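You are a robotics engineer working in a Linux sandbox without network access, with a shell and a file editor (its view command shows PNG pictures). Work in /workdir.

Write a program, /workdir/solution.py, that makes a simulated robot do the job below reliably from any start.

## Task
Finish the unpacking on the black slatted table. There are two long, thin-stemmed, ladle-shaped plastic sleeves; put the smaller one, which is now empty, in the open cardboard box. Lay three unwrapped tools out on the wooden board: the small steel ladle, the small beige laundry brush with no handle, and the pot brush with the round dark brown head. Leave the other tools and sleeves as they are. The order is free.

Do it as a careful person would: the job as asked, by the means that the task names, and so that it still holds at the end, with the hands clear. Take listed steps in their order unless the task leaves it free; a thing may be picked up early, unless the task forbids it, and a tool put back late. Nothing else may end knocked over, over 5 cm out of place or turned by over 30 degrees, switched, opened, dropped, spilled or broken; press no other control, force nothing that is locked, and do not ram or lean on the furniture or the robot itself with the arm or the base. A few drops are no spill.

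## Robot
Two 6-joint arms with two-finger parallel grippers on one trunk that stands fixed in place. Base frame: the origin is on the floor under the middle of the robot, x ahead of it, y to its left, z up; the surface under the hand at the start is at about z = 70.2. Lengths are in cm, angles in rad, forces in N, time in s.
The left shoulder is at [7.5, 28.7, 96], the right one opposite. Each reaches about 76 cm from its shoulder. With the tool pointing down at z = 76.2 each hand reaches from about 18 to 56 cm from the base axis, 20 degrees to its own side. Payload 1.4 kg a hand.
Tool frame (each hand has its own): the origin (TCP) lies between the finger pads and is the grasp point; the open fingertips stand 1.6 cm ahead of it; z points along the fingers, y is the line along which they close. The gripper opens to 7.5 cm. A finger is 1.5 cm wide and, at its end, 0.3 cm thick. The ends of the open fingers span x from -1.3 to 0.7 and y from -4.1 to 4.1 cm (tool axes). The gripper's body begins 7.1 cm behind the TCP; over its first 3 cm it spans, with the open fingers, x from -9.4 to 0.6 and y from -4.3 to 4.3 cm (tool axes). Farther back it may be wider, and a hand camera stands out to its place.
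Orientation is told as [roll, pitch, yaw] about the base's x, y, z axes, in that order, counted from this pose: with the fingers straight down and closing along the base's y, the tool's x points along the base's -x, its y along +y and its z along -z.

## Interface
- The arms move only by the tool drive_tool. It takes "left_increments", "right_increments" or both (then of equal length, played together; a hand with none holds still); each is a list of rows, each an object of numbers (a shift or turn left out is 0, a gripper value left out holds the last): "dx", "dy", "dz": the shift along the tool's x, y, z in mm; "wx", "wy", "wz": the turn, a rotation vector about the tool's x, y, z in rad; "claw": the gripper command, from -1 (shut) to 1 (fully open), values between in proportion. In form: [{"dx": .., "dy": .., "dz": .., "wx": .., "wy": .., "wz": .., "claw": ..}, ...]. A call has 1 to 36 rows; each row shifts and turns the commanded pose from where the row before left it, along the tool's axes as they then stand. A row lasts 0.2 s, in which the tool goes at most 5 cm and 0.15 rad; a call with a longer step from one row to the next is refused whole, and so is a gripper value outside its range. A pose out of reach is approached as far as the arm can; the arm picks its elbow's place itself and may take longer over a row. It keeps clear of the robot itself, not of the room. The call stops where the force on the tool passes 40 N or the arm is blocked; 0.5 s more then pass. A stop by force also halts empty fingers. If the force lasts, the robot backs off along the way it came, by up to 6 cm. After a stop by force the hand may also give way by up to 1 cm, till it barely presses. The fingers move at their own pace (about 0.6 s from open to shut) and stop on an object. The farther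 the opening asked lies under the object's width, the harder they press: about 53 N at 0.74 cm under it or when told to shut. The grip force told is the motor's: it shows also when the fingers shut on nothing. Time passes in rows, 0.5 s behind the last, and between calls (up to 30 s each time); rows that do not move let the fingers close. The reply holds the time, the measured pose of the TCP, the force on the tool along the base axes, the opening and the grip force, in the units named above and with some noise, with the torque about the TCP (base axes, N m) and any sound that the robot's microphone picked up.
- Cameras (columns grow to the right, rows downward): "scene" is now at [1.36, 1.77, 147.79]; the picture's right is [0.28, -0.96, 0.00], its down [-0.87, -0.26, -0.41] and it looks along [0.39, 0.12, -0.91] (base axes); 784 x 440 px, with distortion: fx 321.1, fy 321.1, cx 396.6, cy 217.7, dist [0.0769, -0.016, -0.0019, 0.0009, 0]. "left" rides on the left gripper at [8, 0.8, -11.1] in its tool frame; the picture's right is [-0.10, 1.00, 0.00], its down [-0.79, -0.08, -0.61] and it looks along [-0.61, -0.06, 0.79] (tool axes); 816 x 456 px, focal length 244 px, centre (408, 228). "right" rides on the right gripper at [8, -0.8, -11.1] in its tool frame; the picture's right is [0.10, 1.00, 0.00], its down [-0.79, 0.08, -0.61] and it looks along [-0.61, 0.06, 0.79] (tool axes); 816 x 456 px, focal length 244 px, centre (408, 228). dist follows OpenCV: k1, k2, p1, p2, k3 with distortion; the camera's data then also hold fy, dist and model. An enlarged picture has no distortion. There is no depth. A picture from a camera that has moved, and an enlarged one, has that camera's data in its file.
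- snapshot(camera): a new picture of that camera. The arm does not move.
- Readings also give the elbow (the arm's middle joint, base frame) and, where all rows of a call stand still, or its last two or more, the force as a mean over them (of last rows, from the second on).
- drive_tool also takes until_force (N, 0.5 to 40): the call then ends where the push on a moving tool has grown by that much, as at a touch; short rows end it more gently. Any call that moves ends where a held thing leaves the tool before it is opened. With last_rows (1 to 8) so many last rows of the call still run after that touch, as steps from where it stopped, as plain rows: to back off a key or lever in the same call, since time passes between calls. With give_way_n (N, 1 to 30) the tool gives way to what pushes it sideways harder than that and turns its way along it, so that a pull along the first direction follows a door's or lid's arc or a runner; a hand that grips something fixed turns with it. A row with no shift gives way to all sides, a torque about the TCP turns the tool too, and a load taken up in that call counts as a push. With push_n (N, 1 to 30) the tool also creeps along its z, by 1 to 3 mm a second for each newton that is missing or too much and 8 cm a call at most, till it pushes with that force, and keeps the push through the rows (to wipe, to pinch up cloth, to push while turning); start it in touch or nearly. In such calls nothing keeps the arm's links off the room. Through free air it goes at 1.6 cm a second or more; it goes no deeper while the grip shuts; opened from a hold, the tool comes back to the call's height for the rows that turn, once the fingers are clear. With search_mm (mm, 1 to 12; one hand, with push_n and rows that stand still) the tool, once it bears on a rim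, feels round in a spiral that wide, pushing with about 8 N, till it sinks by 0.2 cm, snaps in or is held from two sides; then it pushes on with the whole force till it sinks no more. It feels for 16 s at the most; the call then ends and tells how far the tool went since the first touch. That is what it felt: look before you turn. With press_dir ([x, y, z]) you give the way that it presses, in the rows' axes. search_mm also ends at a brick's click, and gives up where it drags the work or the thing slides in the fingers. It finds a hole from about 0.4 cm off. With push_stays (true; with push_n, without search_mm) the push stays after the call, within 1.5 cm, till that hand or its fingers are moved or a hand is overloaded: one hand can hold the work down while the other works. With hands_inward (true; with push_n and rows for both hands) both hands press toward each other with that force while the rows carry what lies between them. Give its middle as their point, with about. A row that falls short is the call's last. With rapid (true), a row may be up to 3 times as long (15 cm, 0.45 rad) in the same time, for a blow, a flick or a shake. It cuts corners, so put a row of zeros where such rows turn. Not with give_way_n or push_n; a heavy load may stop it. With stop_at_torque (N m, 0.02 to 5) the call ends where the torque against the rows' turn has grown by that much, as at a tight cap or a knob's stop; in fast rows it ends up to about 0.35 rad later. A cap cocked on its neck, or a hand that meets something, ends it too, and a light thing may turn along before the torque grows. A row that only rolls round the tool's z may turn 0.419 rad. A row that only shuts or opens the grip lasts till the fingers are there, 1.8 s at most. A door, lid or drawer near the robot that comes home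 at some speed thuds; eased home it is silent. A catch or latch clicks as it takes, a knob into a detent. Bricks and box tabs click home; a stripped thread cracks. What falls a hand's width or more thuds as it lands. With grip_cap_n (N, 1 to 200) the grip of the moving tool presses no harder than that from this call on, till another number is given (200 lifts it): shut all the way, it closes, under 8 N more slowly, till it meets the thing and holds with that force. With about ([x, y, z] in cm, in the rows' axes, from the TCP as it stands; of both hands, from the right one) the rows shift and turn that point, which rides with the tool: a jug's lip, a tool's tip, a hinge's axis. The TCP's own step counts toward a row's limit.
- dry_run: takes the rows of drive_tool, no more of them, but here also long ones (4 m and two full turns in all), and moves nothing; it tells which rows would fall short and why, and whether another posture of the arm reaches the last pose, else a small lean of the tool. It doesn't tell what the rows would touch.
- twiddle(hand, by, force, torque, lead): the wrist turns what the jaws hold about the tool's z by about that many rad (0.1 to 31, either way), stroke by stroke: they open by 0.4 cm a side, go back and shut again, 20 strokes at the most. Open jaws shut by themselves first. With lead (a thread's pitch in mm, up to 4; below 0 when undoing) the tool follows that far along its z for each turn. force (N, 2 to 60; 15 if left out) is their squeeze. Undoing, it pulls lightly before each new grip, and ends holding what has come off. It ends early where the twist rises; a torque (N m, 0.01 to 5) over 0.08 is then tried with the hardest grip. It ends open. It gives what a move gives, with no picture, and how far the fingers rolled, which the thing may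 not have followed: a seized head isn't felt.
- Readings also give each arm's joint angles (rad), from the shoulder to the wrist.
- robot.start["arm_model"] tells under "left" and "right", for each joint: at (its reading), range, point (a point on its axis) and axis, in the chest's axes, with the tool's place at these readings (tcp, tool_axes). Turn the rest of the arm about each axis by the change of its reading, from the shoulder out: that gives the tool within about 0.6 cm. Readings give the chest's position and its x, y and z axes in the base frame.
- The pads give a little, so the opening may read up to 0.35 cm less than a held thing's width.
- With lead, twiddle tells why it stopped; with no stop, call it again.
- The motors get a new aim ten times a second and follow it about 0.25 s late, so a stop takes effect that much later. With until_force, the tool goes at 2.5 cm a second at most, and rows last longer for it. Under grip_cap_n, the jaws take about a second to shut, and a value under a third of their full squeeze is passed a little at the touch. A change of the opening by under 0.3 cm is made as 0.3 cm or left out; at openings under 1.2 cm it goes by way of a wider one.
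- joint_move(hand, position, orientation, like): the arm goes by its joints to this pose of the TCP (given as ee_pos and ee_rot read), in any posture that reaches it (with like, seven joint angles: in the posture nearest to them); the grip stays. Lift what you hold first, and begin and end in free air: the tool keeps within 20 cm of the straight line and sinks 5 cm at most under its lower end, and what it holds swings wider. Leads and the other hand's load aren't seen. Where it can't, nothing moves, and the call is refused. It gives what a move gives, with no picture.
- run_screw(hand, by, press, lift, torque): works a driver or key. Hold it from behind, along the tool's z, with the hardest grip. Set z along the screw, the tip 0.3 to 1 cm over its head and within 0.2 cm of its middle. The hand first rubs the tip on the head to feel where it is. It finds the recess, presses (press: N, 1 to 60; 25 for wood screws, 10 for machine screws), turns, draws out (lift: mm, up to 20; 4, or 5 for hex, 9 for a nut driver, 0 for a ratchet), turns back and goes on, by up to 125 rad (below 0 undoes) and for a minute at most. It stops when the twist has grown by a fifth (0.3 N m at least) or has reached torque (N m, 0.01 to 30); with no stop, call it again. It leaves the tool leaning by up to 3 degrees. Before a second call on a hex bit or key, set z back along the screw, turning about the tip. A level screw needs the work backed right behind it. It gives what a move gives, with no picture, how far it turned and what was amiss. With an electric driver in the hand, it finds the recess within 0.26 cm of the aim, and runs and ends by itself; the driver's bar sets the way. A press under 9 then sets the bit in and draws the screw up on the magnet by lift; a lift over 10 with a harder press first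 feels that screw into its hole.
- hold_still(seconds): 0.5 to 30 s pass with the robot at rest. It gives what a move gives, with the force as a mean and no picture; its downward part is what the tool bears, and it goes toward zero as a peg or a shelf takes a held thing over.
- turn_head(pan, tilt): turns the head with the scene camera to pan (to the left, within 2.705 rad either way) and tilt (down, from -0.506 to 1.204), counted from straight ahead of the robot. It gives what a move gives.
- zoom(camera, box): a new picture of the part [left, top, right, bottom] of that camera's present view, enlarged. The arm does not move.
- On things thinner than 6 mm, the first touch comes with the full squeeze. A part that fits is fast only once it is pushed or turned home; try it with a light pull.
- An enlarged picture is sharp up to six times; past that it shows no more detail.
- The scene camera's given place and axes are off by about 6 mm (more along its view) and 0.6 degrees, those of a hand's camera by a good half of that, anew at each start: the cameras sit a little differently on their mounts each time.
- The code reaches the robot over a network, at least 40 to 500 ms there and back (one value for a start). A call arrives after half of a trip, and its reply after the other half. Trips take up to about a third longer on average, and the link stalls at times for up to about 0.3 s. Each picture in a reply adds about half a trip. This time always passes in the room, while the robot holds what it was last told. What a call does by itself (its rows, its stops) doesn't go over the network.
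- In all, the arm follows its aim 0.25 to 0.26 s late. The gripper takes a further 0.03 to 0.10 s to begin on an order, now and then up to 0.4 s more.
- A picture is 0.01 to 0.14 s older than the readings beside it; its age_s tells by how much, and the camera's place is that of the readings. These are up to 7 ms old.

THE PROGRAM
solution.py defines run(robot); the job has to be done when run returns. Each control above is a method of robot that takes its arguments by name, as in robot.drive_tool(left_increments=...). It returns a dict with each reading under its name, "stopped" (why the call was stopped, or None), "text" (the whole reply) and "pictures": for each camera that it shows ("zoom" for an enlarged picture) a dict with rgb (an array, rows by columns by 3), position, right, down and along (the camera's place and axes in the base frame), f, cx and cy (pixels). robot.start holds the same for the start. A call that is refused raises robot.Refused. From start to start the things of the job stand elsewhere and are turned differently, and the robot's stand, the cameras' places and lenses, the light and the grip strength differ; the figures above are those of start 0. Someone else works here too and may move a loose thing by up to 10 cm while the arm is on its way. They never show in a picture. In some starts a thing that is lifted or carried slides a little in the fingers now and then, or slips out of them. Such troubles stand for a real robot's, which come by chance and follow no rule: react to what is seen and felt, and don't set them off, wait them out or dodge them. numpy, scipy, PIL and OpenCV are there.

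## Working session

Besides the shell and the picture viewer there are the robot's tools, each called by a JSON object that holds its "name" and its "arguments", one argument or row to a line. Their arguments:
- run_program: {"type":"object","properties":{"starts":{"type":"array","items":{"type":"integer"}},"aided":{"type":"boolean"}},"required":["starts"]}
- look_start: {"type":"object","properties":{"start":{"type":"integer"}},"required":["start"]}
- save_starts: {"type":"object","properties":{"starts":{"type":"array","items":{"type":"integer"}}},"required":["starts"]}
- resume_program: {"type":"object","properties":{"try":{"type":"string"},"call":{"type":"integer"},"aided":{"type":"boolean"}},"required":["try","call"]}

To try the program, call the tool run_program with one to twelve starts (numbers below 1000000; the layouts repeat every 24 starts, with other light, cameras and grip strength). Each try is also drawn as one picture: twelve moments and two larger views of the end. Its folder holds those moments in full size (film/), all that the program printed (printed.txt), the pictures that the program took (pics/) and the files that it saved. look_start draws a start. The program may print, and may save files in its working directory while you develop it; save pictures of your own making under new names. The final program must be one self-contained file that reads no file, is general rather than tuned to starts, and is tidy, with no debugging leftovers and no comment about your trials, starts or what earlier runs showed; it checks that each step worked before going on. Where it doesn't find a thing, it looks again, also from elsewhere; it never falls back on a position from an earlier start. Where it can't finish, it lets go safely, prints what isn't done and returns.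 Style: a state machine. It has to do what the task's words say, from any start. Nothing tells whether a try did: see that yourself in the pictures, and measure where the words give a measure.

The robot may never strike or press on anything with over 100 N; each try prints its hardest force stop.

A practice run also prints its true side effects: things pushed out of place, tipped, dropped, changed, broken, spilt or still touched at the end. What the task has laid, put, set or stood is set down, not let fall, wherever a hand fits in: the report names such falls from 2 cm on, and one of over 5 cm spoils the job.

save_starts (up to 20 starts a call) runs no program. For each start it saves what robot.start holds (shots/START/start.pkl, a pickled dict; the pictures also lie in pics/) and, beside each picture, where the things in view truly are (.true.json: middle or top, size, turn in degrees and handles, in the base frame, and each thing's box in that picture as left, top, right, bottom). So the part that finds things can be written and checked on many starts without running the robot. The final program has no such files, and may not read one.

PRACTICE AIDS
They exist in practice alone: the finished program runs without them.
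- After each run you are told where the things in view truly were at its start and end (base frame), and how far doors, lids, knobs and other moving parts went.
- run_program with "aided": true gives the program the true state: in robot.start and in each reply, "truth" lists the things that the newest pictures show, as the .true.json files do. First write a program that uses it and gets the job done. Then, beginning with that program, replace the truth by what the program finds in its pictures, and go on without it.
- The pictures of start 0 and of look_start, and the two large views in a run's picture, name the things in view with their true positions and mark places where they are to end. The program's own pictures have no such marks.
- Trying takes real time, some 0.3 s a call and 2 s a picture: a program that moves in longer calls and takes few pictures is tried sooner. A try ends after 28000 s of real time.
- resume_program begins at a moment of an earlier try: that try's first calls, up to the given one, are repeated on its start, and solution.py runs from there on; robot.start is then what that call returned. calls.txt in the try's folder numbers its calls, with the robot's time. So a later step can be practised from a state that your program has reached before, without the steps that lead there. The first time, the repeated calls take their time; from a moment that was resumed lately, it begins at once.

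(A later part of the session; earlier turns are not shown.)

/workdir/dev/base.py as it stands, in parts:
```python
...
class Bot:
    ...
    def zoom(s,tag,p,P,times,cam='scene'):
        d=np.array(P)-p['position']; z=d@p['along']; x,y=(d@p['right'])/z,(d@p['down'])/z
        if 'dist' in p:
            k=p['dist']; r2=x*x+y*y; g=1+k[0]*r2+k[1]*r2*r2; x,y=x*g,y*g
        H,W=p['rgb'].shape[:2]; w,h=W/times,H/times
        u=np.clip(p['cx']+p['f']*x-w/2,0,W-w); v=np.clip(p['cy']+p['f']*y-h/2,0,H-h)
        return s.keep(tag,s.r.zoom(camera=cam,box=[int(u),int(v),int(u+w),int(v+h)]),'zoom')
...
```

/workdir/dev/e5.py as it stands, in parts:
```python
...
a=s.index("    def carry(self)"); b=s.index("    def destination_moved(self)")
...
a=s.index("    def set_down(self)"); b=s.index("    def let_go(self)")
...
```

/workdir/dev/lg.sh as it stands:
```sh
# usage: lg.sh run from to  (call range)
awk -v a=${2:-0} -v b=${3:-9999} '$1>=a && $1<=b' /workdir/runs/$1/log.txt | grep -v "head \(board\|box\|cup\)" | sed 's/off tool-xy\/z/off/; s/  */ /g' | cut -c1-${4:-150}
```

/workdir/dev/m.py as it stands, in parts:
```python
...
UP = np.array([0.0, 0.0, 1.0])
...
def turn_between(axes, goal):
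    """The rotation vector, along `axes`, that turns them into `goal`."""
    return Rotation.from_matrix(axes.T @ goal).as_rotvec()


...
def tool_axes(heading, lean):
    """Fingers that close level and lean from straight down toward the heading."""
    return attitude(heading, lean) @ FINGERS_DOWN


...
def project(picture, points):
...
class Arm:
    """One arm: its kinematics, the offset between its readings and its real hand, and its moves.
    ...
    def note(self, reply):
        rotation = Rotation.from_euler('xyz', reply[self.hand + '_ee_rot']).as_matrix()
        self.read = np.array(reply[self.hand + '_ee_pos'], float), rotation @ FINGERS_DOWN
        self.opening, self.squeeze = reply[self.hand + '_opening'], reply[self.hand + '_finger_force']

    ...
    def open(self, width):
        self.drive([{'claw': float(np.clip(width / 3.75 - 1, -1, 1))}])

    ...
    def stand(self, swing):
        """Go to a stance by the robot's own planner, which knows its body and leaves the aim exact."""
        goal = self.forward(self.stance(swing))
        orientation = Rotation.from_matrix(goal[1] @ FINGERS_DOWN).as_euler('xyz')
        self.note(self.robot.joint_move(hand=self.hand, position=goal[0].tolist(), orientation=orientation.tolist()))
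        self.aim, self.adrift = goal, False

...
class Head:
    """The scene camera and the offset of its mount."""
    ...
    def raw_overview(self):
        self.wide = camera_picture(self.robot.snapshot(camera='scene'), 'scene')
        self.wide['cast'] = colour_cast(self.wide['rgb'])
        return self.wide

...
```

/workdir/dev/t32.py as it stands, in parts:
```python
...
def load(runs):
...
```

```bash
cd /workdir/dev; sh lg.sh 058_start82 86 131 220; python3 - <<'E'
import pickle,numpy as np
C=pickle.load(open('/workdir/runs/058_start82/calls.pkl','rb'))
for n,k,kw,r,aim in C:
    if n in(1,2,100,101,102,103,104): print(n,k,{a:(len(b) if a.endswith('increments') else b) for a,b in kw.items()}); print(r['text'][:700] if n in(1,103) else [r[x] for x in('left_opening','left_finger_force','left_force')])
E
```

```text
 86 188.7 find#30 head sleeve [0.77] [55.0 1.9 4.0 70.2] err [-0.1 0.3 0.4]
 86 188.7 find#31 head ladle [0.6] [36.4 -16.9 -5.7 72.4] err [-0.6 0.6 0.3]
 86 188.7 find#32 head laundry brush [0.9] [28.5 -22.2 -158.9 72.4] err [0.1 0.3 5.1]
 86 188.7 find#33 head pot brush [0.74] [72.9 32.5 15.1 73.1] err [-0.3 0.2 -0.9]
 86 188.7 CHOOSE
 86 188.7 plan sleeve left merit 0.44 place -2.0 head 0 lean 20 -> [26.9 23.4 75.5 70.8] cpu 0.0
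 86 188.7 APPROACH
 88 202.0 ALIGN
 89 203.2 settle [53.0 1.8 78.2] off [-0.05 0.04 -0.25] rot [0.1 0.0 0.1] lag [0.3 -0.0 0.7]
 90 203.2 find#34 hand sleeve [0.8] [55.4 0.8 5.0 70.2] err [0.3 -0.8 1.4]
 92 206.7 settle [53.4 0.6 75.6] off [-0.08 0.02 0.08] rot [-0.3 -0.0 0.1] lag [0.1 -0.1 0.7]
 93 206.7 find#35 hand sleeve [0.8] [55.1 0.7 5.0 70.2] err [0.0 -0.9 1.4]
 96 210.6 settle [53.2 0.5 75.6] off [-0.02 0.04 -0.33] rot [0.1 -0.0 -0.1] lag [-0.1 0.1 -0.6]
 96 210.6 GRASP
 99 215.1 settle [53.2 0.5 72.2] off [0.12 -0.07 0.16] rot [0.3 -0.4 -0.1] lag [0.4 -0.1 0.9]
102 224.3 shut pinch 0.16 58.6
102 224.3 CARRY
103 232.4 STOP left pos [40.0 10.6 100.4] F [-0.8 -1.0 0.0] q [0.52 0.43 0.00 1.18 1.42 1.82 1.22] aim [26.4 21.5 91.2] [-0.45 -0.16 2.22 1.13 0.33 -1.80] open 0.16
103 232.4 PRINT Interrupted in carry: stopped in row 36 (left hand): the force on the tool passed its limit at 60 N (the readings are from after the stop); the commanded pose is now the measured one
103 232.4 RECOVER
104 234.3 GO_ON
105 237.2 REPLAN
105 237.2 plan sleeve left merit 0.88 place -2.0 head 0 lean 20 -> [26.9 21.9 -90.2 70.8] cpu 0.0
105 237.2 CARRY
115 304.7 moved#36 box stays 0.39 [0.39] err [-0.0 0.3 -0.2]
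115 304.7 SET_DOWN
116 309.5 settle [26.9 22.8 88.5] off [0.01 0.05 -0.13] rot [-0.2 0.1 -0.0] lag [-0.0 0.2 0.4]
118 321.5 settle [26.9 22.8 75.5] off [0.04 0.11 -0.03] rot [0.2 0.1 -0.0] lag [0.1 0.1 0.3]
119 323.5 settle [26.9 22.8 74.1] off [0.05 0.00 -0.03] rot [0.2 0.1 -0.0] lag [0.1 0.1 0.3]
120 323.5 moved#37 box stays 0.23 [0.23] err [-0.0 0.3 -0.2]
122 328.3 LOOK_IN_BOX
124 330.5 boxed True
124 330.5 SURVEY
130 338.2 find#41 head sleeve [] [26.9 21.9 89.8 70.8] err [-0.1 0.6 11.9]
130 338.2 find#42 head ladle [0.6] [36.4 -16.9 -5.7 72.4] err [-0.6 0.6 0.3]
130 338.2 find#43 head laundry brush [0.9] [28.5 -22.2 -158.9 72.4] err [0.1 0.3 5.1]
130 338.2 find#44 head pot brush [0.74] [72.9 32.5 15.1 73.1] err [-0.3 0.2 -0.9]
130 338.2 CHOOSE
130 338.2 plan pot brush left merit 1.48 place -3.5 head 0 lean 41 -> [38.0 -5.0 0.0 70.2] cpu 0.9
130 338.2 APPROACH
1 joint_move {'hand': 'left', 'position': [36.97159186527632, 29.871301995455333, 101.07111639914078], 'orientation': [-4.336808689942018e-19, -0.3415926535897933, -0.004155332550225035]}
time: 0.9
left_ee_pos: [24.07, 31.39, 87.37]
left_ee_rot: [0.227, -0.651, -0.339]
left_force: [-0.3, 0.6, 0.3]
left_moment: [-0.03, 0.03, -0.05]
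left_opening: 7.51
left_finger_force: 0.1
left_joint angles: [0.003, -0.906, 0.0, 2.861, 0.503, 1.588, -0.265]
left_elbow: [-12.8, 30.1, 112.31]
right_ee_pos: [24.78, -31.24, 87.82]
right_ee_rot: [-0.23, -0.676, 0.363]
right_force: [1.1, -0.1, -0.3]
right_moment: [-0.02, -0.04, 0.04]
right_opening: 7.51
right_finger_force: 0.1
right_joint angles: [-0.005, -0.894, 0.0, 2.854, 0.475, 1.566, -0.284]
right_elbow: [-12.6, -29.91, 112.52]
chest position: [0.02, -0.0, 96.01]
chest axes: [[1.0, 0.0, 0.0], [0.0, 1.0, 0.0], [0.0, 0.0, 1.0]]
head pan, tilt: [-
2 joint_move {'hand': 'right', 'position': [36.97157607861126, -30.132442638219437, 101.07111639914078], 'orientation': [4.336808689942018e-19, -0.3415926535897935, -0.0042762380122639936]}
[7.51, 0.1, [-0.4, 0.4, 0.0]]
100 drive_tool {'left_increments': 3, 'grip_cap_n': 200}
[0.22, 1.0, [-3.3, 1.8, 1.7]]
101 drive_tool {'left_increments': 3, 'grip_cap_n': 200}
[0.22, 1.1, [-2.4, 1.5, 1.8]]
102 drive_tool {'left_increments': 3, 'grip_cap_n': 200}
[0.16, 58.6, [-1.1, 2.8, 1.8]]
103 drive_tool {'left_increments': 36}
time: 232.4
left_ee_pos: [39.99, 10.62, 100.4]
left_ee_rot: [-0.025, -0.274, 0.716]
left_force: [-0.8, -1.0, 0.0]
left_moment: [0.01, 0.01, -0.03]
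left_opening: 0.16
left_finger_force: 58.1
left_joint angles: [0.522, 0.435, 0.0, 1.178, 1.415, 1.82, 1.22]
left_elbow: [17.41, 23.5, 119.89]
right_ee_pos: [17.2, -58.93, 100.8]
right_ee_rot: [-0.004, -0.333, -1.203]
right_force: [-0.4, 0.3, 0.2]
right_moment: [0.03, 0.01, 0.01]
right_opening: 2.67
right_finger_force: 0.1
right_joint angles: [-1.201, 0.009, 0.0, 1.702, 1.098, 1.574, 0.002]
right_elbow: [6.83, -32.09, 122.41]
left joints allow a turn about the tool's z of: [3.491, -0.698]
chest position: [0.02, -0.0, 96.01]
chest axes: [[1.0, 0.0, 
```

```bash
cd /workdir/runs; python3 - <<'E'
import pickle
C=pickle.load(open('/workdir/runs/058_start82/calls.pkl','rb'))
for n,k,kw,r,aim in C:
    if n in(1,2): print(n,r['stopped'],'|',r['text'][-250:])
E
grep -l "limit at" */printed.txt | while read f; do echo "$f $(grep -c 'limit at' $f) $(grep -o 'in [a-z_]*: stopped in row [0-9]*.*limit at [0-9]*' $f | sed 's/: stopped in row / r/; s/the force on the tool passed its limit at//' | head -5 | tr '\n' ';')"; done; python3 - <<'E'
import glob,re,os
for f in sorted(glob.glob('/workdir/runs/*/log.txt')):
    L=open(f).read().split('\n'); t=open(f).read()
    if 'limit at' not in t: continue
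    last='';plan=''
    for l in L:
        if ' plan ' in l: plan=l.split(' plan ')[1][:22]
        if 'shut' in l: last=l.split('shut')[1]
        if 'limit at' in l and 'PRINT' in l: print(f[14:-8],plan,last,re.search(r'in (\w+).*row (\d+).*limit at (\d+)',l).groups())
E
```

```text
1 stopped (left hand): the arm was blocked (arm near the robot's body); the commanded pose is now the measured one | tion: [0.02, -0.0, 96.01]
chest axes: [[1.0, 0.0, 0.0], [0.0, 1.0, 0.0], [0.0, 0.0, 1.0]]
head pan, tilt: [-0.136, 1.201]
stops so far: 1
stopped (left hand): the arm was blocked (arm near the robot's body); the commanded pose is now the measured one
2 None | t angles: [-0.009, -0.01, 0.0, 1.714, 1.096, 1.564, -0.003]
right_elbow: [7.69, -30.01, 122.41]
chest position: [0.02, -0.0, 96.01]
chest axes: [[1.0, 0.0001, 0.0], [-0.0001, 1.0, 0.0], [0.0, 0.0, 1.0]]
head pan, tilt: [-0.136, 1.201]
stops so far: 1
007_start0/printed.txt 3 
017_start0/printed.txt 29 in set_down r7 (right hand):  40;in recover r5 (right hand):  40;in recover r5 (right hand):  40;in recover r6 (right hand):  40;in recover r6 (right hand):  40;
029_start9/printed.txt 1 in carry r8 (right hand):  40;
035_start15/printed.txt 8 in carry r18 (right hand):  40;in carry r6 (right hand):  40;in carry r6 (right hand):  40;in carry r10 (right hand):  40;in carry r27 (right hand):  40;
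057_start79/printed.txt 11 in carry r10 (right hand):  40;in carry r9 (right hand):  40;in carry r9 (right hand):  40;in carry r10 (right hand):  40;in carry r9 (right hand):  40;
057_start82/printed.txt 2 in carry r12 (left hand):  93;in carry r35 (left hand):  40;
057_start86/printed.txt 1 in carry r14 (left hand):  40;
058_start82/printed.txt 1 in carry r36 (left hand):  60;
017_start0 sleeve  right merit 0.  0.2 ('set_down', '7', '40')
017_start0 sleeve  right merit 0.  0.2 ('recover', '5', '40')
017_start0 sleeve  right merit 0.  0.2 ('recover', '5', '40')
017_start0 sleeve  right merit 0.  0.2 ('recover', '6', '40')
017_start0 sleeve  right merit 0.  0.2 ('recover', '6', '40')
017_start0 sleeve  right merit 0.  0.2 ('recover', '6', '40')
017_start0 sleeve  right merit 0.  0.2 ('set_down', '8', '40')
017_start0 sleeve  right merit 0.  0.2 ('set_down', '9', '40')
017_start0 sleeve  right merit 0.  0.2 ('recover', '5', '40')
017_start0 sleeve  right merit 0.  0.2 ('carry', '2', '40')
017_start0 sleeve  right merit 0.  0.2 ('set_down', '9', '40')
017_start0 sleeve  right merit 0.  0.2 ('recover', '5', '40')
017_start0 sleeve  right merit 0.  0.2 ('set_down', '1', '40')
017_start0 sleeve  right merit 0.  0.2 ('set_down', '8', '40')
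017_start0 sleeve  right merit 0.  0.2 ('set_down', '7', '40')
017_start0 sleeve  right merit 0.  0.2 ('set_down', '7', '40')
017_start0 sleeve  right merit 0.  0.2 ('recover', '4', '40')
017_start0 sleeve  right merit 0.  0.2 ('set_down', '8', '40')
017_start0 sleeve  right merit 0.  0.2 ('recover', '6', '40')
017_start0 sleeve  right merit 0.  0.2 ('recover', '6', '40')
017_start0 sleeve  right merit 0.  0.2 ('set_down', '5', '40')
017_start0 sleeve  right merit 0.  0.2 ('set_down', '8', '40')
017_start0 sleeve  right merit 0.  0.2 ('set_down', '9', '40')
017_start0 sleeve  right merit 0.  0.2 ('recover', '5', '40')
017_start0 sleeve  right merit 0.  0.2 ('set_down', '8', '40')
017_start0 sleeve  right merit 0.  0.2 ('finish', '9', '40')
017_start0 sleeve  right merit 0.  0.2 ('finish', '6', '40')
017_start0 sleeve  right merit 0.  0.2 ('finish', '36', '40')
017_start0 sleeve  right merit 0.  0.2 ('finish', '24', '40')
029_start9 sleeve  right merit 0.  0.18 ('carry', '8', '40')
035_start15 sleeve  right merit 0.  0.18 ('carry', '18', '40')
035_start15 sleeve  right merit 0.  0.18 ('carry', '6', '40')
035_start15 sleeve  right merit 0.  0.18 ('carry', '6', '40')
035_start15 sleeve  right merit 0.  0.18 ('carry', '10', '40')
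035_start15 sleeve  right merit 0.  0.18 ('carry', '27', '40')
035_start15 sleeve  right merit 0.  0.18 ('carry', '35', '40')
035_start15 sleeve  right merit 0.  0.18 ('recover', '17', '40')
035_start15 sleeve  right merit 0.  0.18 ('carry', '35', '40')
058_start82 sleeve  left merit 0.4  pinch 0.16 58.6 ('carry', '36', '60')
```

```bash
cd /workdir; awk '{printf "%s:%s%s ", $1, $2, ($4=="drive_tool"?"":substr($4,1,4))} END{print ""}' runs/057_start79/calls.txt | cut -c1200-3000; ls; ls dev | tr '\n' ' '
```

```text
238.4 121:239.3 122:240.1 123:241.1 124:241.9 125:242.1snap 126:243.8 127:245.8 128:250.3 129:250.5snap 130:250.7zoom 131:251.0zoom 132:251.2zoom 133:251.5zoom 134:255.4 135:262.1 136:263.2 137:263.4snap 138:265.1 139:266.0 140:267.0 141:267.2snap 142:268.6 143:269.4 144:270.3 145:272.2 146:273.8 147:274.9 148:280.9 149:282.2 150:283.6 151:286.3 152:287.9hold 153:289.6 154:290.9 155:292.5 156:294.5 157:296.9 158:298.6hold 159:300.9 160:302.9 161:305.2 162:306.9hold 163:308.5 164:309.8 165:311.3 166:312.9 167:315.5 168:317.2hold 169:318.8 170:320.1 171:321.4 172:322.3 173:323.2 174:325.1 175:327.6 176:329.3hold 177:330.9 178:332.2 179:333.5 180:335.4 181:338.1 182:339.8hold 183:342.7 184:343.9 185:345.8 186:346.7 187:347.6 188:349.5 189:352.0 190:353.6hold 191:354.9 192:355.9 193:357.2 194:359.0 195:361.5 196:363.1hold 197:365.6 198:371.6 199:373.3hold 200:381.1 201:382.6 202:390.7 203:398.6 204:403.6 205:405.3hold 206:413.1 207:418.6 208:426.7 209:434.6 210:442.4 211:450.3 212:455.3 213:456.9hold 214:464.8 215:472.7 216:480.5 217:488.4 218:496.3 219:504.1 220:512.0 221:519.8 222:527.9 223:535.5 224:541.8 225:549.3 226:554.8 227:558.8 228:560.9 229:562.8 230:569.7 231:569.8snap 232:570.1zoom 233:570.3zoom 234:570.6zoom 235:570.8zoom 236:576.7 237:583.4 238:584.5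 239:584.7snap 240:586.4 241:587.3 242:588.1 243:588.3snap 244:589.8 245:590.9 246:591.8 247:592.8 248:594.5 249:595.5 250:596.4 251:598.2 252:606.2 253:613.9 254:614.0snap 255:619.5 256:620.5 257:622.0 258:623.1 259:624.2 260:625.0 261:626.3 262:628.0 263:630.1 264:638.0 265:639.4 266:639.6snap 267:639.8zoom 268:640.1zoom 269:640.3zoom 270:640.5zoom 271:644.6 272:649.9 273:650.9 274:651.1snap 275:653.0 276:653.9 277:654.0snap 278:655.7 279:657.4 280:659.2 281:667.2 282:669.7 283:669.8snap 284:670.1snap 285:676.4 2
dev
pics
runs
shots
solution.py
start0
tab.py
bak41_m1.py bak41_m2.py bak41_m3.py bak41_m4.py bak41_m5.py bak48_m1.py bak48_m2.py bak48_m3.py bak48_m4.py bak48_m5.py bak53_m1.py bak53_m2.py bak53_m3.py bak53_m4.py bak53_m5.py bak57_m1.py bak57_m2.py bak57_m3.py bak57_m4.py bak57_m5.py base.py br.sh cv.py drags.py e1.py e10.py e11.py e12.py e13.py e14.py e15.py e16.py e17.py e18.py e19.py e2.py e20.py e3.py e4.py e5.py e6.py e7.py e8.py e9.py ed.py ends.py exp1.py exp2.py exp3.py exp4.py exp5.py fitb.py fv.py kin.py lg.sh m.py m1.py m2.py m3.py m4.py m5.py mk.sh o1.txt o2.txt pa.py pb.py pc.py probe_head.py sh.py t1.py t10.py t11.py t12.py t13.py t14.py t15.py t16.py t17.py t18.py t19.py t2.py t20.py t21.py t22.py t23.py t24.py t25.py t26.py t27.py t28.py t29.py t3.py t30.py t31.py t32.py t33.py t34.py t4.py t5.py t6.py t7.py t8.py t9.py tail.py tp.py tpall.sh tq.py tv.py util.py vision.py 
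```

```bash
cd /workdir/dev; cat > exp6.py <<'E'

import pickle as _pk
def run(robot):
    print(robot.start['text'][:420])
    a=Arm(robot,'right'); h=Head(robot)
    def rep(tag,r): print(tag,r['time'],r['right_ee_pos'],'F',r['right_force'],'M',r['right_moment'],r['right_opening'],r['right_finger_force'],r['stopped'])
    def shot(n):
        h.raw_overview(); p=project(h.wide,a.read[0]-4*UP); robot.zoom(camera='scene',box=[int(p[0]-70),int(p[1]-45),int(p[0]+70),int(p[1]+35)]); robot.snapshot(camera='right')
    shot(0)
    for k in range(8):
        d=a.read[1].T@np.array([0,0,12.0])
        r=robot.drive_tool(right_increments=[dict(dx=d[0],dy=d[1],dz=d[2])]*2); a.note(r); rep('up%d'%k,r)
        if r['stopped']: shot(k)
        r=robot.hold_still(seconds=.6); rep('  still',r)
    shot(9)
E
cat m.py exp6.py > ../solution.py; cat ../runs/057_start79/calls.txt | sed -n 146,153p
```

```text
146 273.8 s drive_tool
147 274.9 s drive_tool
148 280.9 s drive_tool
149 282.2 s drive_tool
150 283.6 s drive_tool
151 286.3 s drive_tool
152 287.9 s hold_still
153 289.6 s drive_tool
```

{"name": "resume_program", "arguments": {
  "try": "057_start79",
  "call": 150,
  "aided": true
}}

```text
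start 79: the program ran to its end; ended at 306 s after 28 calls; force stops 2, the hardest at 40 N; side effects: sauce ladle sleeve is still touched; picture: runs/059_start79/film.png
truly, at the start (base frame, cm): sauce ladle sleeve middle [54.9, -8.5, 70.9]; dispatch carton middle [31.8, 14.6, 76.7], turned -95.0 degrees; sauce ladle middle [24.1, -12.3, 70.6], turned -3.0 degrees; wooden board middle [35.0, -33.0, 71.3], turned 0.0 degrees; laundry brush middle [60.6, -35.8, 71.4], turned -68.0 degrees; coir pot brush middle [72.7, 22.1, 74.6], turned 16.0 degrees; paper cup middle [50.5, -45.0, 75.8], turned -90.0 degrees
truly, at the end (base frame, cm): sauce ladle sleeve middle [50.9, -9.0, 74.3]; dispatch carton middle [31.8, 14.6, 76.7], turned -95.0 degrees; sauce ladle middle [36.0, -27.9, 73.0], turned -6.0 degrees; wooden board middle [35.0, -33.0, 71.3], turned 0.0 degrees; laundry brush middle [27.7, -32.5, 73.6], turned 169.0 degrees; coir pot brush middle [72.7, 22.1, 74.6], turned 16.0 degrees; flat brush sleeve middle [62.8, -15.0, 71.0]; laundry brush sleeve middle [72.3, -8.9, 71.8]; ladle sleeve middle [74.9, -2.3, 71.1]; skimmer middle [74.2, 12.1, 71.3], turned 15.0 degrees; sisal pot brush middle [70.8, 13.4, 71.9], turned 9.0 degrees; nylon pot brush middle [69.8, 14.8, 73.9], turned 4.0 degrees; wok turner middle [77.0, 7.9, 71.1], turned 10.0 degrees; paper cup middle [50.5, -45.0, 75.8], turned -90.0 degrees; red-handled pot brush middle [70.6, 20.1, 71.6], turned 21.0 degrees; shoe brush sleeve middle [87.8, -12.7, 71.4]
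time: 283.6
left_ee_pos: [17.33, 58.83, 101.16]
left_ee_rot: [0.0, -0.342, 1.201]
left_force: [-0.1, -0.4, 0.7]
left_mean force: [-0.14, -0.04, 0.02]
left_moment: [0.0, 0.0, -0.03]
left_opening: 5.01
left_finger_force: 0.1
left_joint angles: [-1.196, 0.0, 0.0, 1.696, 1.103, 1.573, 0.005]
left_elbow: [6.72, 31.9, 122.39]
right_ee_pos: [52.99, -7.7, 72.65]
right_ee_rot: [-0.049, -0.222, 0.037]
right_force: [-0.3, -0.3,
up0 285.6 [52.53, -7.73, 72.95] F [9.2, 3.8, -5.8] M [-0.04, -0.09, 0.07] 0.17 59.3 None
  still 286.8 [52.21, -7.87, 73.08] F [-0.3, 0.7, -2.2] M [-0.01, -0.04, 0.0] 0.17 59.1 None
up1 287.9 [51.84, -7.91, 73.43] F [-7.4, -3.8, -5.7] M [0.04, -0.25, 0.04] 0.17 58.5 None
  still 289.1 [51.68, -7.95, 73.71] F [-1.6, -1.1, -6.4] M [0.02, -0.13, 0.06] 0.17 59.2 None
up2 290.2 [51.41, -7.99, 74.13] F [-3.7, -1.5, -10.9] M [0.08, -0.32, 0.07] 0.17 58.6 None
  still 291.4 [51.21, -8.0, 74.37] F [-2.9, -1.2, -9.9] M [0.01, -0.21, 0.04] 0.17 58.6 None
up3 292.8 [51.34, -7.85, 74.23] F [6.8, 3.0, -1.6] M [0.03, -0.03, -0.06] 0.17 59.0 stopped in row 2 (right hand): the force on the tool passed its limit at 40 N (the readings are from after the stop); the commanded pose is now the measured one
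  still 294.7 [51.22, -7.94, 74.24] F [6.3, 4.1, -0.8] M [0.03, -0.02, -0.05] 0.17 59.0 None
up4 295.8 [50.61, -8.04, 74.63] F [-7.7, -4.1, -2.9] M [0.04, -0.29, 0.06] 0.17 59.0 None
  still 297.0 [50.26, -8.11, 74.84] F [-0.1, 0.5, -3.6] M [0.01, -0.08, 0.05] 0.17 59.2 None
up5 298.1 [49.92, -8.16, 75.26] F [-1.8, -0.4, -9.6] M [0.05, -0.18, 0.06] 0.17 58.5 None
  still 299.3 [49.73, -8.19, 75.62] F [-0.8, 0.1, -7.5] M [-0.01, -0.15, 0.06] 0.17 59.0 None
up6 300.7 [49.81, -8.07, 75.65] F [5.9, 3.7, -0.5] M [-0.03, -0.02, 0.0] 0.17 59.0 stopped in row 2 (right hand): the force on the tool passed its limit at 40 N (the readings are from after the stop); the commanded pose is now the measured one
  still 302.7 [49.71, -8.11, 75.63] F [6.3, 4.0, -0.3] M [0.0, -0.06, -0.02] 0.17 59.0 None
up7 303.8 [49.15, -8.23, 76.07] F [-4.2, -2.5, -4.5] M [0.03, -0.2, 0.05] 0.17 58.9 None
  still 305.0 [48.94, -8.24, 76.39] F [-2.1, -0.8, -5.0] M [-0.01, -0.11, 0.05] 0.17 59.2 None
```

```bash
cd /workdir/runs/059_start79/pics; ls; python3 - <<'E'
import cv2,glob,numpy as np
z=sorted(glob.glob('*zoom.png')); r=sorted(glob.glob('*right.png'))
ims=[cv2.resize(cv2.imread(f),(700,400)) for f in (z[0],z[-1],r[-4],r[-1])]
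cv2.imwrite('/workdir/pics/a.png',np.vstack([np.hstack(ims[:2]),np.hstack(ims[2:])]))
E
```

```text
178_scene.json
178_scene.png
179_zoom.json
179_zoom.png
180_right.json
180_right.png
188_scene.json
188_scene.png
189_zoom.json
189_zoom.png
190_right.json
190_right.png
197_scene.json
197_scene.png
198_zoom.json
198_zoom.png
199_right.json
199_right.png
203_scene.json
203_scene.png
204_zoom.json
204_zoom.png
205_right.json
205_right.png
```

View /workdir/pics/a.png

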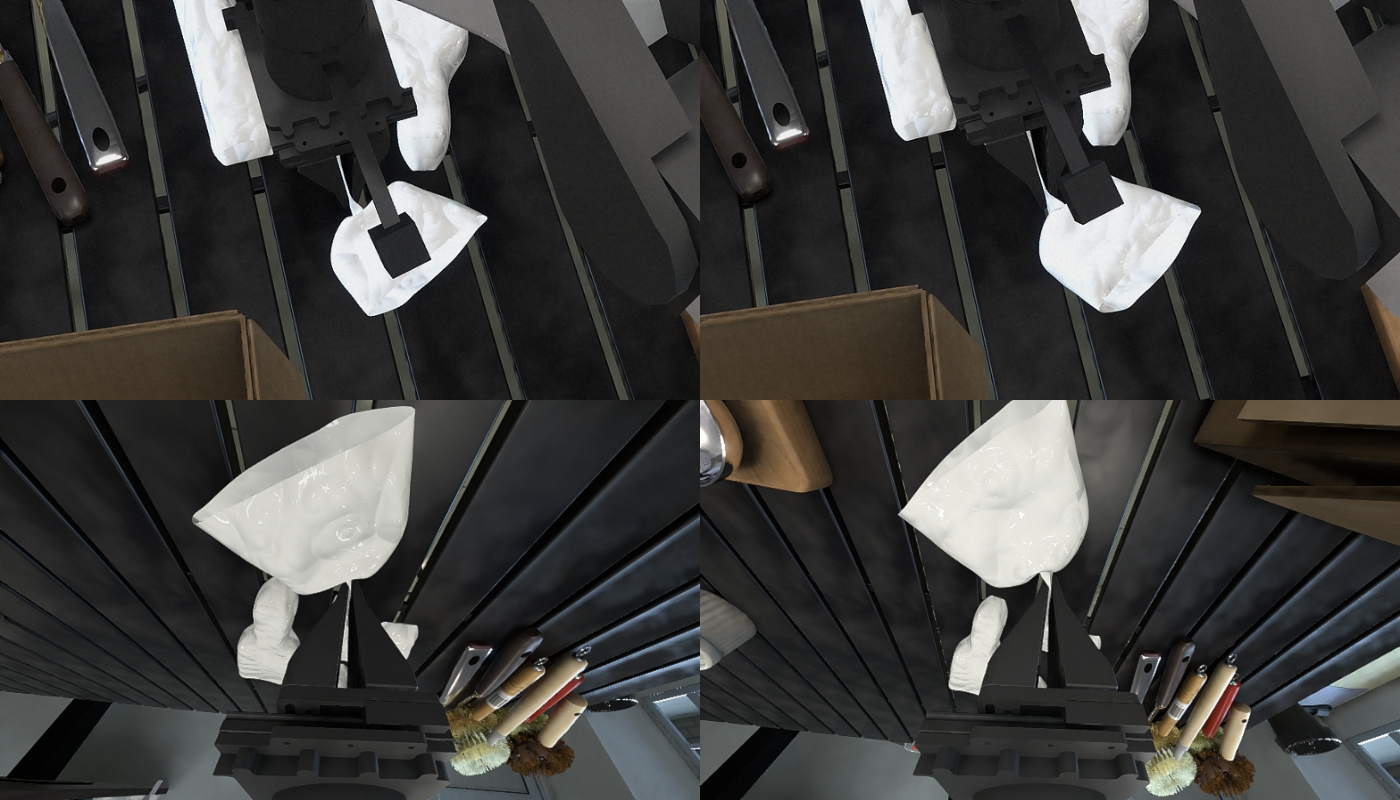

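```bash
cd /workdir/dev; cat > exp7.py <<'E'

def run(robot):
    a=Arm(robot,'right')
    def rep(tag,r): print(tag,r['time'],r['right_ee_pos'],'F',r['right_force'],r['right_opening'],r['right_finger_force'],r['stopped'] and r['stopped'][:70])
    def go(dz,n):
        d=a.read[1].T@np.array([0,0,dz])
        r=robot.drive_tool(right_increments=[dict(dx=d[0],dy=d[1],dz=d[2])]*n); a.note(r); rep('  move %d'%(dz*n),r); return r
    rep('start',robot.start)
    for w in (0.19,0.14,0.10,0.06,0.02):
        rep('pinch %.2f'%w,robot.drive_tool(right_increments=[{'claw':w/3.75-1}]*3,grip_cap_n=200))
        r=go(12,5)
        if r['stopped']: break
        go(-12,5)
        rep('  open',robot.drive_tool(right_increments=[{'claw':1.5/3.75-1}]))
E
cat m.py exp7.py > ../solution.py
```

```text
(no output)
```

{"name": "resume_program", "arguments": {
  "try": "057_start79",
  "call": 147,
  "aided": true
}}

```text
start 79: the program ran to its end; ended at 311 s after 20 calls; force stops 0; side effects: none; picture: runs/060_start79/film.png
truly, at the start (base frame, cm): sauce ladle sleeve middle [54.9, -8.5, 70.9]; dispatch carton middle [31.8, 14.6, 76.7], turned -95.0 degrees; sauce ladle middle [24.1, -12.3, 70.6], turned -3.0 degrees; wooden board middle [35.0, -33.0, 71.3], turned 0.0 degrees; laundry brush middle [60.6, -35.8, 71.4], turned -68.0 degrees; coir pot brush middle [72.7, 22.1, 74.6], turned 16.0 degrees; paper cup middle [50.5, -45.0, 75.8], turned -90.0 degrees
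truly, at the end (base frame, cm): sauce ladle sleeve middle [56.4, -8.7, 71.3]; dispatch carton middle [31.8, 14.6, 76.7], turned -95.0 degrees; sauce ladle middle [36.0, -27.9, 73.0], turned -6.0 degrees; wooden board middle [35.0, -33.0, 71.3], turned 0.0 degrees; laundry brush middle [27.7, -32.5, 73.6], turned 169.0 degrees; coir pot brush middle [72.7, 22.1, 74.6], turned 16.0 degrees; flat brush sleeve middle [62.8, -15.0, 71.0]; laundry brush sleeve middle [72.3, -8.9, 71.8]; ladle sleeve middle [74.9, -2.3, 71.1]; skimmer middle [74.2, 12.1, 71.3], turned 15.0 degrees; wok turner middle [77.0, 7.9, 71.1], turned 10.0 degrees; sisal pot brush middle [70.8, 13.4, 71.9], turned 9.0 degrees; nylon pot brush middle [69.8, 14.8, 73.9], turned 4.0 degrees; shoe brush sleeve middle [87.8, -12.7, 71.4]; red-handled pot brush middle [70.6, 20.1, 71.6], turned 21.0 degrees; paper cup middle [50.5, -45.0, 75.8], turned -90.0 degrees
start 274.9 [53.04, -7.7, 72.7] F [-3.6, -2.2, 2.2] 4.59 0.1 None
pinch 0.19 280.9 [53.01, -7.69, 72.66] F [-0.3, -0.1, 1.5] 0.22 0.8 None
  move 60 282.6 [52.4, -8.0, 76.93] F [-1.9, -0.8, -2.5] 0.22 0.9 None
  move -60 284.3 [53.09, -7.73, 72.71] F [-10.2, -4.9, 2.5] 0.22 0.7 None
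  open 285.8 [53.13, -7.72, 72.77] F [-0.6, -0.9, -0.1] 1.51 0.1 None
pinch 0.14 287.2 [53.13, -7.72, 72.78] F [-1.2, 0.6, -0.3] 0.17 59.3 None
  move 60 288.9 [52.19, -7.83, 73.6] F [-28.0, -13.6, -7.8] 0.17 59.1 None
  move -60 290.5 [52.76, -7.82, 73.45] F [-15.1, -7.9, 4.7] 0.17 58.9 None
  open 291.6 [53.03, -7.73, 72.99] F [-13.5, -6.2, 2.8] 1.46 0.2 None
pinch 0.10 293.1 [53.13, -7.72, 72.87] F [-11.5, -5.3, 2.9] 0.17 59.4 None
  move 60 294.8 [52.77, -7.8, 76.9] F [9.4, 3.9, -3.4] 0.17 59.2 None
  move -60 296.5 [53.3, -7.56, 72.48] F [-10.5, -5.2, 2.1] 0.17 59.0 None
  open 298.8 [53.33, -7.55, 72.53] F [0.5, 0.2, 0.1] 1.46 0.1 None
pinch 0.06 300.2 [53.33, -7.55, 72.53] F [-0.1, -0.6, 0.4] 0.17 59.0 None
  move 60 301.9 [52.79, -7.85, 76.94] F [-1.0, -0.9, -3.0] 0.17 59.2 None
  move -60 303.6 [53.66, -7.42, 72.81] F [-1.6, -1.8, 2.4] 0.17 58.3 None
  open 304.6 [53.74, -7.43, 72.83] F [0.6, 0.6, 1.9] 1.46 0.1 None
pinch 0.02 305.9 [53.62, -7.49, 72.63] F [-4.9, -2.5, 1.3] 0.17 58.9 None
  move 60 307.6 [52.27, -7.65, 75.4] F [-9.9, -5.5, -3.7] 0.17 59.0 None
  move -60 309.2 [54.03, -7.48, 73.38] F [-9.9, -4.3, 3.7] 0.17 59.3 None
  open 311.1 [53.98, -7.48, 73.35] F [0.1, -0.1, 0.0] 1.46 0.0 None
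```

```bash
cd /workdir/dev; cat > exp7.py <<'E'

def run(robot):
    a=Arm(robot,'right')
    def rep(tag,r): print(tag,r['time'],r['right_ee_pos'],'F',r['right_force'],r['right_opening'],r['right_finger_force'],r['stopped'] and r['stopped'][:70])
    def go(dz,n):
        d=a.read[1].T@np.array([0,0,dz])
        r=robot.drive_tool(right_increments=[dict(dx=d[0],dy=d[1],dz=d[2])]*n); a.note(r); rep('  move %d'%(dz*n),r); return r
    for w,cap in ((0.16,0),(0.16,0),(0.16,0),(0.152,0),(0.152,0),(0.19,0),(0.19,0),(0.19,4),(0.19,4)):
        rep('pinch %.3f'%w,robot.drive_tool(right_increments=[{'claw':w/3.75-1}]*3,grip_cap_n=200))
        if cap:
            rep(' cap',robot.drive_tool(right_increments=[{'claw':-1}]*3,grip_cap_n=cap))
        if cap or w==0.152:
            r=go(12,5)
            if r['stopped']: break
            go(-12,5)
        robot.drive_tool(right_increments=[{'claw':1.5/3.75-1}])
E
cat m.py exp7.py > ../solution.py
```

```text
(no output)
```

{"name": "resume_program", "arguments": {
  "try": "057_start79",
  "call": 147
}}

```text
start 79: the program ran to its end; ended at 288 s after 8 calls; force stops 0; side effects: sauce ladle sleeve is still touched; picture: runs/061_start79/film.png
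truly, at the start (base frame, cm): sauce ladle sleeve middle [54.9, -8.5, 70.9]; dispatch carton middle [31.8, 14.6, 76.7], turned -95.0 degrees; sauce ladle middle [24.1, -12.3, 70.6], turned -3.0 degrees; wooden board middle [35.0, -33.0, 71.3], turned 0.0 degrees; laundry brush middle [60.6, -35.8, 71.4], turned -68.0 degrees; coir pot brush middle [72.7, 22.1, 74.6], turned 16.0 degrees; paper cup middle [50.5, -45.0, 75.8], turned -90.0 degrees
truly, at the end (base frame, cm): sauce ladle sleeve middle [54.8, -8.8, 71.3]; dispatch carton middle [31.8, 14.6, 76.7], turned -95.0 degrees; sauce ladle middle [36.0, -27.9, 73.0], turned -6.0 degrees; wooden board middle [35.0, -33.0, 71.3], turned 0.0 degrees; laundry brush middle [27.7, -32.5, 73.6], turned 169.0 degrees; coir pot brush middle [72.7, 22.1, 74.6], turned 16.0 degrees; flat brush sleeve middle [62.8, -15.0, 71.0]; laundry brush sleeve middle [72.3, -8.9, 71.8]; ladle sleeve middle [74.9, -2.3, 71.1]; skimmer middle [74.2, 12.1, 71.3], turned 15.0 degrees; wok turner middle [77.0, 7.9, 71.1], turned 10.0 degrees; sisal pot brush middle [70.8, 13.4, 71.9], turned 9.0 degrees; nylon pot brush middle [69.8, 14.8, 73.9], turned 4.0 degrees; red-handled pot brush middle [70.6, 20.1, 71.6], turned 21.0 degrees; shoe brush sleeve middle [87.8, -12.7, 71.4]; paper cup middle [50.5, -45.0, 75.8], turned -90.0 degrees
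pinch 0.160 276.5 [53.04, -7.67, 72.7] F [1.2, 0.0, 1.5] 0.2 4.1 None
pinch 0.160 279.6 [53.03, -7.68, 72.68] F [0.4, 0.3, 1.6] 0.42 23.2 None
pinch 0.160 283.1 [53.03, -7.69, 72.67] F [0.6, -0.3, 1.3] 0.45 26.6 None
pinch 0.152 286.5 [53.02, -7.68, 72.66] F [1.1, 0.2, 2.1] 0.22 10.0 None
  move 60 288.0 [52.57, -7.79, 72.75] F [-0.4, -0.3, 0.2] 0.17 58.4 stopped in row 2 (right hand): the held thing left the tool; the comma
```

```bash
cd /workdir/dev; cat > exp7.py <<'E'

def run(robot):
    a=Arm(robot,'right')
    def rep(tag,r): print(tag,r['time'],r['right_ee_pos'],'F',r['right_force'],r['right_opening'],r['right_finger_force'],r['stopped'] and r['stopped'][:70])
    def go(dz,n):
        d=a.read[1].T@np.array([0,0,dz])
        r=robot.drive_tool(right_increments=[dict(dx=d[0],dy=d[1],dz=d[2])]*n); a.note(r); rep('  move %d'%(dz*n),r); return r
    for w in (0.16,0.16,0.17,0.17,0.18,0.18,0.16):
        rep('pinch %.3f'%w,robot.drive_tool(right_increments=[{'claw':w/3.75-1}]*3,grip_cap_n=200))
        r=go(12,5)
        if not r['stopped']: go(-12,5)
        robot.drive_tool(right_increments=[{'claw':4.6/3.75-1}])
E
cat m.py exp7.py > ../solution.py
```

```text
(no output)
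```

{"name": "resume_program", "arguments": {
  "try": "057_start79",
  "call": 147
}}

```text
start 79: the program ran to its end; ended at 320 s after 26 calls; force stops 1, the hardest at 40 N; side effects: none; picture: runs/062_start79/film.png
truly, at the start (base frame, cm): sauce ladle sleeve middle [54.9, -8.5, 70.9]; dispatch carton middle [31.8, 14.6, 76.7], turned -95.0 degrees; sauce ladle middle [24.1, -12.3, 70.6], turned -3.0 degrees; wooden board middle [35.0, -33.0, 71.3], turned 0.0 degrees; laundry brush middle [60.6, -35.8, 71.4], turned -68.0 degrees; coir pot brush middle [72.7, 22.1, 74.6], turned 16.0 degrees; paper cup middle [50.5, -45.0, 75.8], turned -90.0 degrees
truly, at the end (base frame, cm): sauce ladle sleeve middle [53.0, -8.9, 71.2]; dispatch carton middle [31.8, 14.6, 76.7], turned -95.0 degrees; sauce ladle middle [36.0, -27.9, 73.0], turned -6.0 degrees; wooden board middle [35.0, -33.0, 71.3], turned 0.0 degrees; laundry brush middle [27.7, -32.5, 73.6], turned 169.0 degrees; coir pot brush middle [72.7, 22.1, 74.6], turned 16.0 degrees; flat brush sleeve middle [62.8, -15.0, 71.0]; laundry brush sleeve middle [72.3, -8.9, 71.8]; ladle sleeve middle [74.9, -2.3, 71.1]; skimmer middle [74.2, 12.1, 71.3], turned 15.0 degrees; sisal pot brush middle [70.8, 13.4, 71.9], turned 9.0 degrees; wok turner middle [77.0, 7.9, 71.1], turned 10.0 degrees; nylon pot brush middle [69.8, 14.8, 73.9], turned 4.0 degrees; red-handled pot brush middle [70.6, 20.1, 71.6], turned 21.0 degrees; shoe brush sleeve middle [87.8, -12.7, 71.4]; paper cup middle [50.5, -45.0, 75.8], turned -90.0 degrees
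pinch 0.160 276.5 [53.04, -7.67, 72.7] F [1.2, 0.0, 1.5] 0.2 4.1 None
  move 60 278.2 [52.45, -7.85, 73.27] F [-10.9, -5.6, -11.9] 0.2 4.6 None
  move -60 279.9 [52.69, -7.81, 73.04] F [-6.1, -4.4, 3.0] 0.2 4.3 None
pinch 0.160 283.6 [52.75, -7.77, 73.11] F [-1.1, -2.8, 0.0] 0.22 29.4 None
  move 60 285.9 [52.3, -7.86, 74.01] F [2.3, 1.4, 0.3] 0.2 3.1 stopped in row 5 (right hand): the held thing left the tool; the comma
pinch 0.170 289.2 [51.93, -7.96, 73.42] F [7.0, 3.9, -0.4] 0.17 58.2 stopped in row 3 (right hand): the held thing left the tool; the comma
  move 60 291.4 [51.52, -7.98, 73.77] F [5.3, 2.9, -0.1] 0.17 59.0 stopped in row 5 (right hand): the force on the tool passed its limit 
pinch 0.170 295.1 [51.5, -7.99, 73.75] F [0.1, -0.6, -0.2] 0.17 1.6 stopped in row 3 (right hand): the held thing left the tool; the comma
  move 60 296.8 [51.4, -8.02, 79.21] F [0.0, 0.7, -1.0] 0.17 2.3 None
  move -60 298.5 [51.78, -7.81, 74.77] F [-7.3, -3.9, 3.1] 0.17 2.0 None
pinch 0.180 301.7 [51.76, -7.87, 74.74] F [-0.8, 0.2, 0.2] 0.17 0.6 None
  move 60 303.3 [51.05, -8.13, 78.52] F [0.2, -1.1, -3.4] 0.17 1.6 None
  move -60 305.0 [52.62, -7.34, 76.43] F [0.4, -1.2, 5.3] 0.17 1.7 None
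pinch 0.180 308.4 [52.61, -7.4, 76.25] F [-5.5, -3.8, 0.4] 0.28 0.0 None
  move 60 310.1 [51.32, -8.14, 78.58] F [-1.8, -0.4, -1.0] 0.28 0.0 None
  move -60 311.7 [52.1, -7.76, 74.4] F [-2.7, -1.1, 1.3] 0.28 0.1 None
pinch 0.160 315.2 [52.02, -7.75, 74.16] F [-3.0, -1.5, 1.5] 0.22 0.0 None
  move 60 316.8 [51.48, -8.05, 78.62] F [0.2, -0.4, -2.0] 0.22 0.0 None
  move -60 318.5 [52.38, -7.61, 74.51] F [-1.2, -1.1, 2.2] 0.22 0.0 None
```

```bash
cd /workdir; awk '{printf "%s:%s%s ", $1, $2, ($4=="drive_tool"?"":substr($4,1,4))} END{print ""}' runs/057_start86/calls.txt | tr ' ' '\n' | sed -n '58,96p' | tr '\n' ' '; echo; awk '{printf "%s:%s%s ", $1, $2, ($4=="drive_tool"?"":substr($4,1,4))} END{print ""}' runs/057_start82/calls.txt | tr ' ' '\n' | sed -n '150,185p' | tr '\n' ' '
cat > dev/exp8.py <<'E'

def run(robot):
    t=robot.start['text'].split('\n')
    print('\n'.join(l for l in t if any(k in l for k in('time','reach','stop','ee_','joint','_force'))))
    print({h:[j['range'] for j in robot.start['arm_model'][h]['joints']] for h in('left',)} if 'arm_model' in robot.start and 'joints' in robot.start['arm_model']['left'] else '')
E
cat dev/m.py dev/exp8.py > solution.py; python3 - <<'E'
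import pickle,glob
s=pickle.load(open(sorted(glob.glob('/workdir/shots/*/start.pkl'))[0],'rb'))
print(str(s['arm_model']['left'])[:1100])
E
```

```text
58:114.4 59:115.1 60:115.9 61:117.7 62:118.9 63:120.7 64:128.5 65:132.1 66:132.2snap 67:134.5 68:136.1 69:136.9 70:137.7 71:138.5 72:139.4 73:139.5snap 74:141.1 75:143.0 76:148.1 77:148.2snap 78:148.3zoom 79:148.5zoom 80:148.6zoom 81:148.8zoom 82:152.7 83:158.9 84:159.7 85:159.8snap 86:161.6 87:162.3 88:163.3 89:163.4snap 90:164.5 91:166.5 92:167.5 93:168.3 94:170.2 95:176.7 96:177.4join 
150:504.7zoom 151:505.2zoom 152:505.6zoom 153:509.5 154:515.7 155:517.7 156:518.0snap 157:519.9 158:520.9 159:521.9 160:522.1snap 161:523.6 162:524.9 163:526.1 164:527.3 165:529.1 166:530.7 167:531.8 168:532.8 169:533.7 170:535.8 171:543.9 172:550.7 173:551.0snap 174:557.0 175:558.0 176:559.4 177:560.6 178:561.7 179:562.7 180:564.0 181:565.8hold 182:566.8 183:568.6hold 184:569.7 185:571.4hold {'at': [0.72518, 0.21764, 0.0, 1.40953, 1.51233, 1.56312, 0.72117], 'range': [[-2.58309, 3.01942], [-1.53589, 2.05949], [0.0, 0.0], [0.03491, 3.05433], [-1.53589, 1.53589], [0.03491, 3.10669], [-2.05949, 2.05949]], 'point': [[6.0, 30.0, -4.09], [7.5, 28.67, 0.0], [7.5, 28.67, 0.0], [11.76, 24.89, 25.78], [30.32, 8.44, 30.39], [33.29, 5.81, 23.0], [30.32, 8.41, 19.46]], 'axis': [[0.0, 0.0, -1.0], [0.6633, 0.7483, 0.0], [0.0, 0.0, 0.0], [0.6633, 0.7483, 0.0], [0.6633, 0.7483, 0.0], [0.7483, -0.6633, 0.0022], [0.0035, 0.0073, 1.0]], 'slides': [False, False, False, False, False, False, False], 'tcp': [25.87, 8.33, 6.37], 'tool_axes': [[-1.0, 0.0041, 0.0035], [0.0041, 1.0, -0.0073], [-0.0035, -0.0073, -1.0]]}
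```

{"name": "resume_program", "arguments": {
  "try": "057_start86",
  "call": 92
}}

```text
start 86: the program ran to its end; ended at 168 s after 0 calls; force stops 0; side effects: none; picture: runs/063_start86/film.png
truly, at the start (base frame, cm): sauce ladle sleeve middle [54.9, 1.5, 70.9]; dispatch carton middle [33.1, 18.9, 76.7], turned -2.0 degrees; sauce ladle middle [28.1, -4.6, 70.8], turned 149.0 degrees; wooden board middle [35.0, -23.0, 71.3], turned 0.0 degrees; laundry brush middle [62.5, -21.0, 71.4], turned -68.0 degrees; coir pot brush middle [72.7, 32.1, 74.6], turned 16.0 degrees; paper cup middle [50.5, -35.0, 75.8], turned -90.0 degrees; oil dish middle [63.5, -36.5, 72.5], turned -90.0 degrees; burnt milk pan middle [57.0, -60.0, 75.1], turned -80.0 degrees
truly, at the end (base frame, cm): sauce ladle sleeve middle [54.9, 1.5, 70.9]; dispatch carton middle [33.1, 18.9, 76.7], turned -2.0 degrees; sauce ladle middle [28.1, -4.6, 70.8], turned 149.0 degrees; wooden board middle [35.0, -23.0, 71.3], turned 0.0 degrees; laundry brush middle [34.5, -23.4, 73.6], turned -14.0 degrees; coir pot brush middle [72.7, 32.1, 74.6], turned 16.0 degrees; flat brush sleeve middle [62.8, -5.0, 71.0]; paper cup middle [50.5, -35.0, 75.8], turned -90.0 degrees; laundry brush sleeve middle [72.3, 1.1, 71.8]
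time: 167.5
left_ee_pos: [17.11, 58.86, 101.11]
left_ee_rot: [0.003, -0.34, 1.196]
left_force: [0.3, -0.1, -0.3]
left_finger_force: 0.1
left_joint angles: [-1.203, 0.0, 0.0, 1.698, 1.103, 1.573, -0.007]
right_ee_pos: [27.56, -3.46, 75.79]
right_ee_rot: [0.019, -0.173, -0.581]
right_force: [-1.1, 0.0, 1.9]
right_finger_force: 0.2
right_joint angles: [0.845, 0.562, 0.0, 2.044, 0.49, 1.74, 1.421]
right hand out of reach, approached as far as the arm can: row 2 (row 2: the arm would meet the robot's body; short by 0.6 cm and 0.0 rad)
right joints allow a turn about the tool's z of: [0.524, 0.0]
```

{"name": "resume_program", "arguments": {
  "try": "057_start82",
  "call": 182
}}

```text
start 82: the program ran to its end; ended at 567 s after 0 calls; force stops 2, the hardest at 93 N; side effects: brush coir is still touched; picture: runs/064_start82/film.png
truly, at the start (base frame, cm): sauce ladle sleeve middle [54.9, 1.5, 70.9]; dispatch carton middle [26.9, 21.6, 76.7], turned 90.0 degrees; sauce ladle middle [27.4, -7.2, 70.8], turned -23.0 degrees; wooden board middle [35.0, -23.0, 71.3], turned 0.0 degrees; laundry brush middle [58.9, -17.7, 71.4], turned -113.0 degrees; coir pot brush middle [72.7, 32.1, 74.6], turned 16.0 degrees; paper cup middle [50.5, -35.0, 75.8], turned -90.0 degrees; burnt milk pan middle [57.0, -60.0, 75.1], turned -80.0 degrees; oil dish middle [63.5, -36.5, 72.5], turned -90.0 degrees
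truly, at the end (base frame, cm): sauce ladle sleeve middle [26.3, 22.4, 71.9]; dispatch carton middle [26.9, 21.6, 76.7], turned 90.0 degrees; sauce ladle middle [37.2, -17.3, 73.0], turned -6.0 degrees; wooden board middle [35.0, -23.0, 71.3], turned 0.0 degrees; laundry brush middle [28.5, -22.5, 73.6], turned 16.0 degrees; coir pot brush middle [36.5, -4.2, 71.7], turned -1.0 degrees; flat brush sleeve middle [62.8, -5.0, 71.0]; paper cup middle [50.5, -35.0, 75.8], turned -90.0 degrees; laundry brush sleeve middle [72.3, 1.1, 71.8]
time: 566.8
left_ee_pos: [31.67, -5.41, 73.25]
left_ee_rot: [-0.05, -0.464, 0.035]
left_force: [2.3, -1.8, 4.6]
left_finger_force: 33.8
left_joint angles: [1.004, 0.791, 0.0, 1.784, 0.272, 1.939, 0.97]
left hand out of reach, approached as far as the arm can: row 1 (row 1: the arm would meet the robot's body; short by 0.3 cm and 0.0 rad)
right_ee_pos: [17.23, -58.86, 100.79]
right_ee_rot: [-0.003, -0.337, -1.199]
right_force: [-0.4, -1.3, 1.2]
right_finger_force: 0.1
right_joint angles: [-1.197, 0.003, 0.0, 1.707, 1.094, 1.574, 0.002]
left joints allow a turn about the tool's z of: [2.793, -1.047]
stops so far: 3, the hardest at 93 N
```

```bash
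cd /workdir/dev; cat > exp9.py <<'E'

import re, json
def run(robot):
    out=[]
    a=Arm(robot,'right'); a.stand(0.0); Arm(robot,'left').stand(1.2)
    def rows(frames):
        cur=a.aim; R=[]
        for g in frames:
            R.append(dict(zip(('dx','dy','dz','wx','wy','wz'),map(float,[*cur[1].T@(g[0]-cur[0])*10,*turn_between(cur[1],g[1])])))); cur=g
        return R
    first=True
    for y,hd,ln,z in [(-8,h,l,z) for h in(-0.6,0,0.6,1.3) for l in(0,.3,.6) for z in(72.5,76,81)]+[(y,h,.3,76) for y in(-20,-32,-40,-46) for h in(-1.0,-.3)]+[(-8,h,l,73) for h in(2.0,2.6) for l in(0,-.3)]+[(-8,0,.5,z) for z in (66,69,84,87,90)]:
        ax=tool_axes(hd,ln); xs=np.arange(36,15,-0.6)
        fr=[(np.array([x,y,z]),ax) for x in xs]
        t=robot.dry_run(right_increments=rows(fr))['text']
        if first: print(t[:600]); first=False
        out.append((y,hd,ln,z,t))
    json.dump(out,open('dry.json','w'))
E
cat m.py exp9.py > ../solution.py
```

```text
(no output)
```

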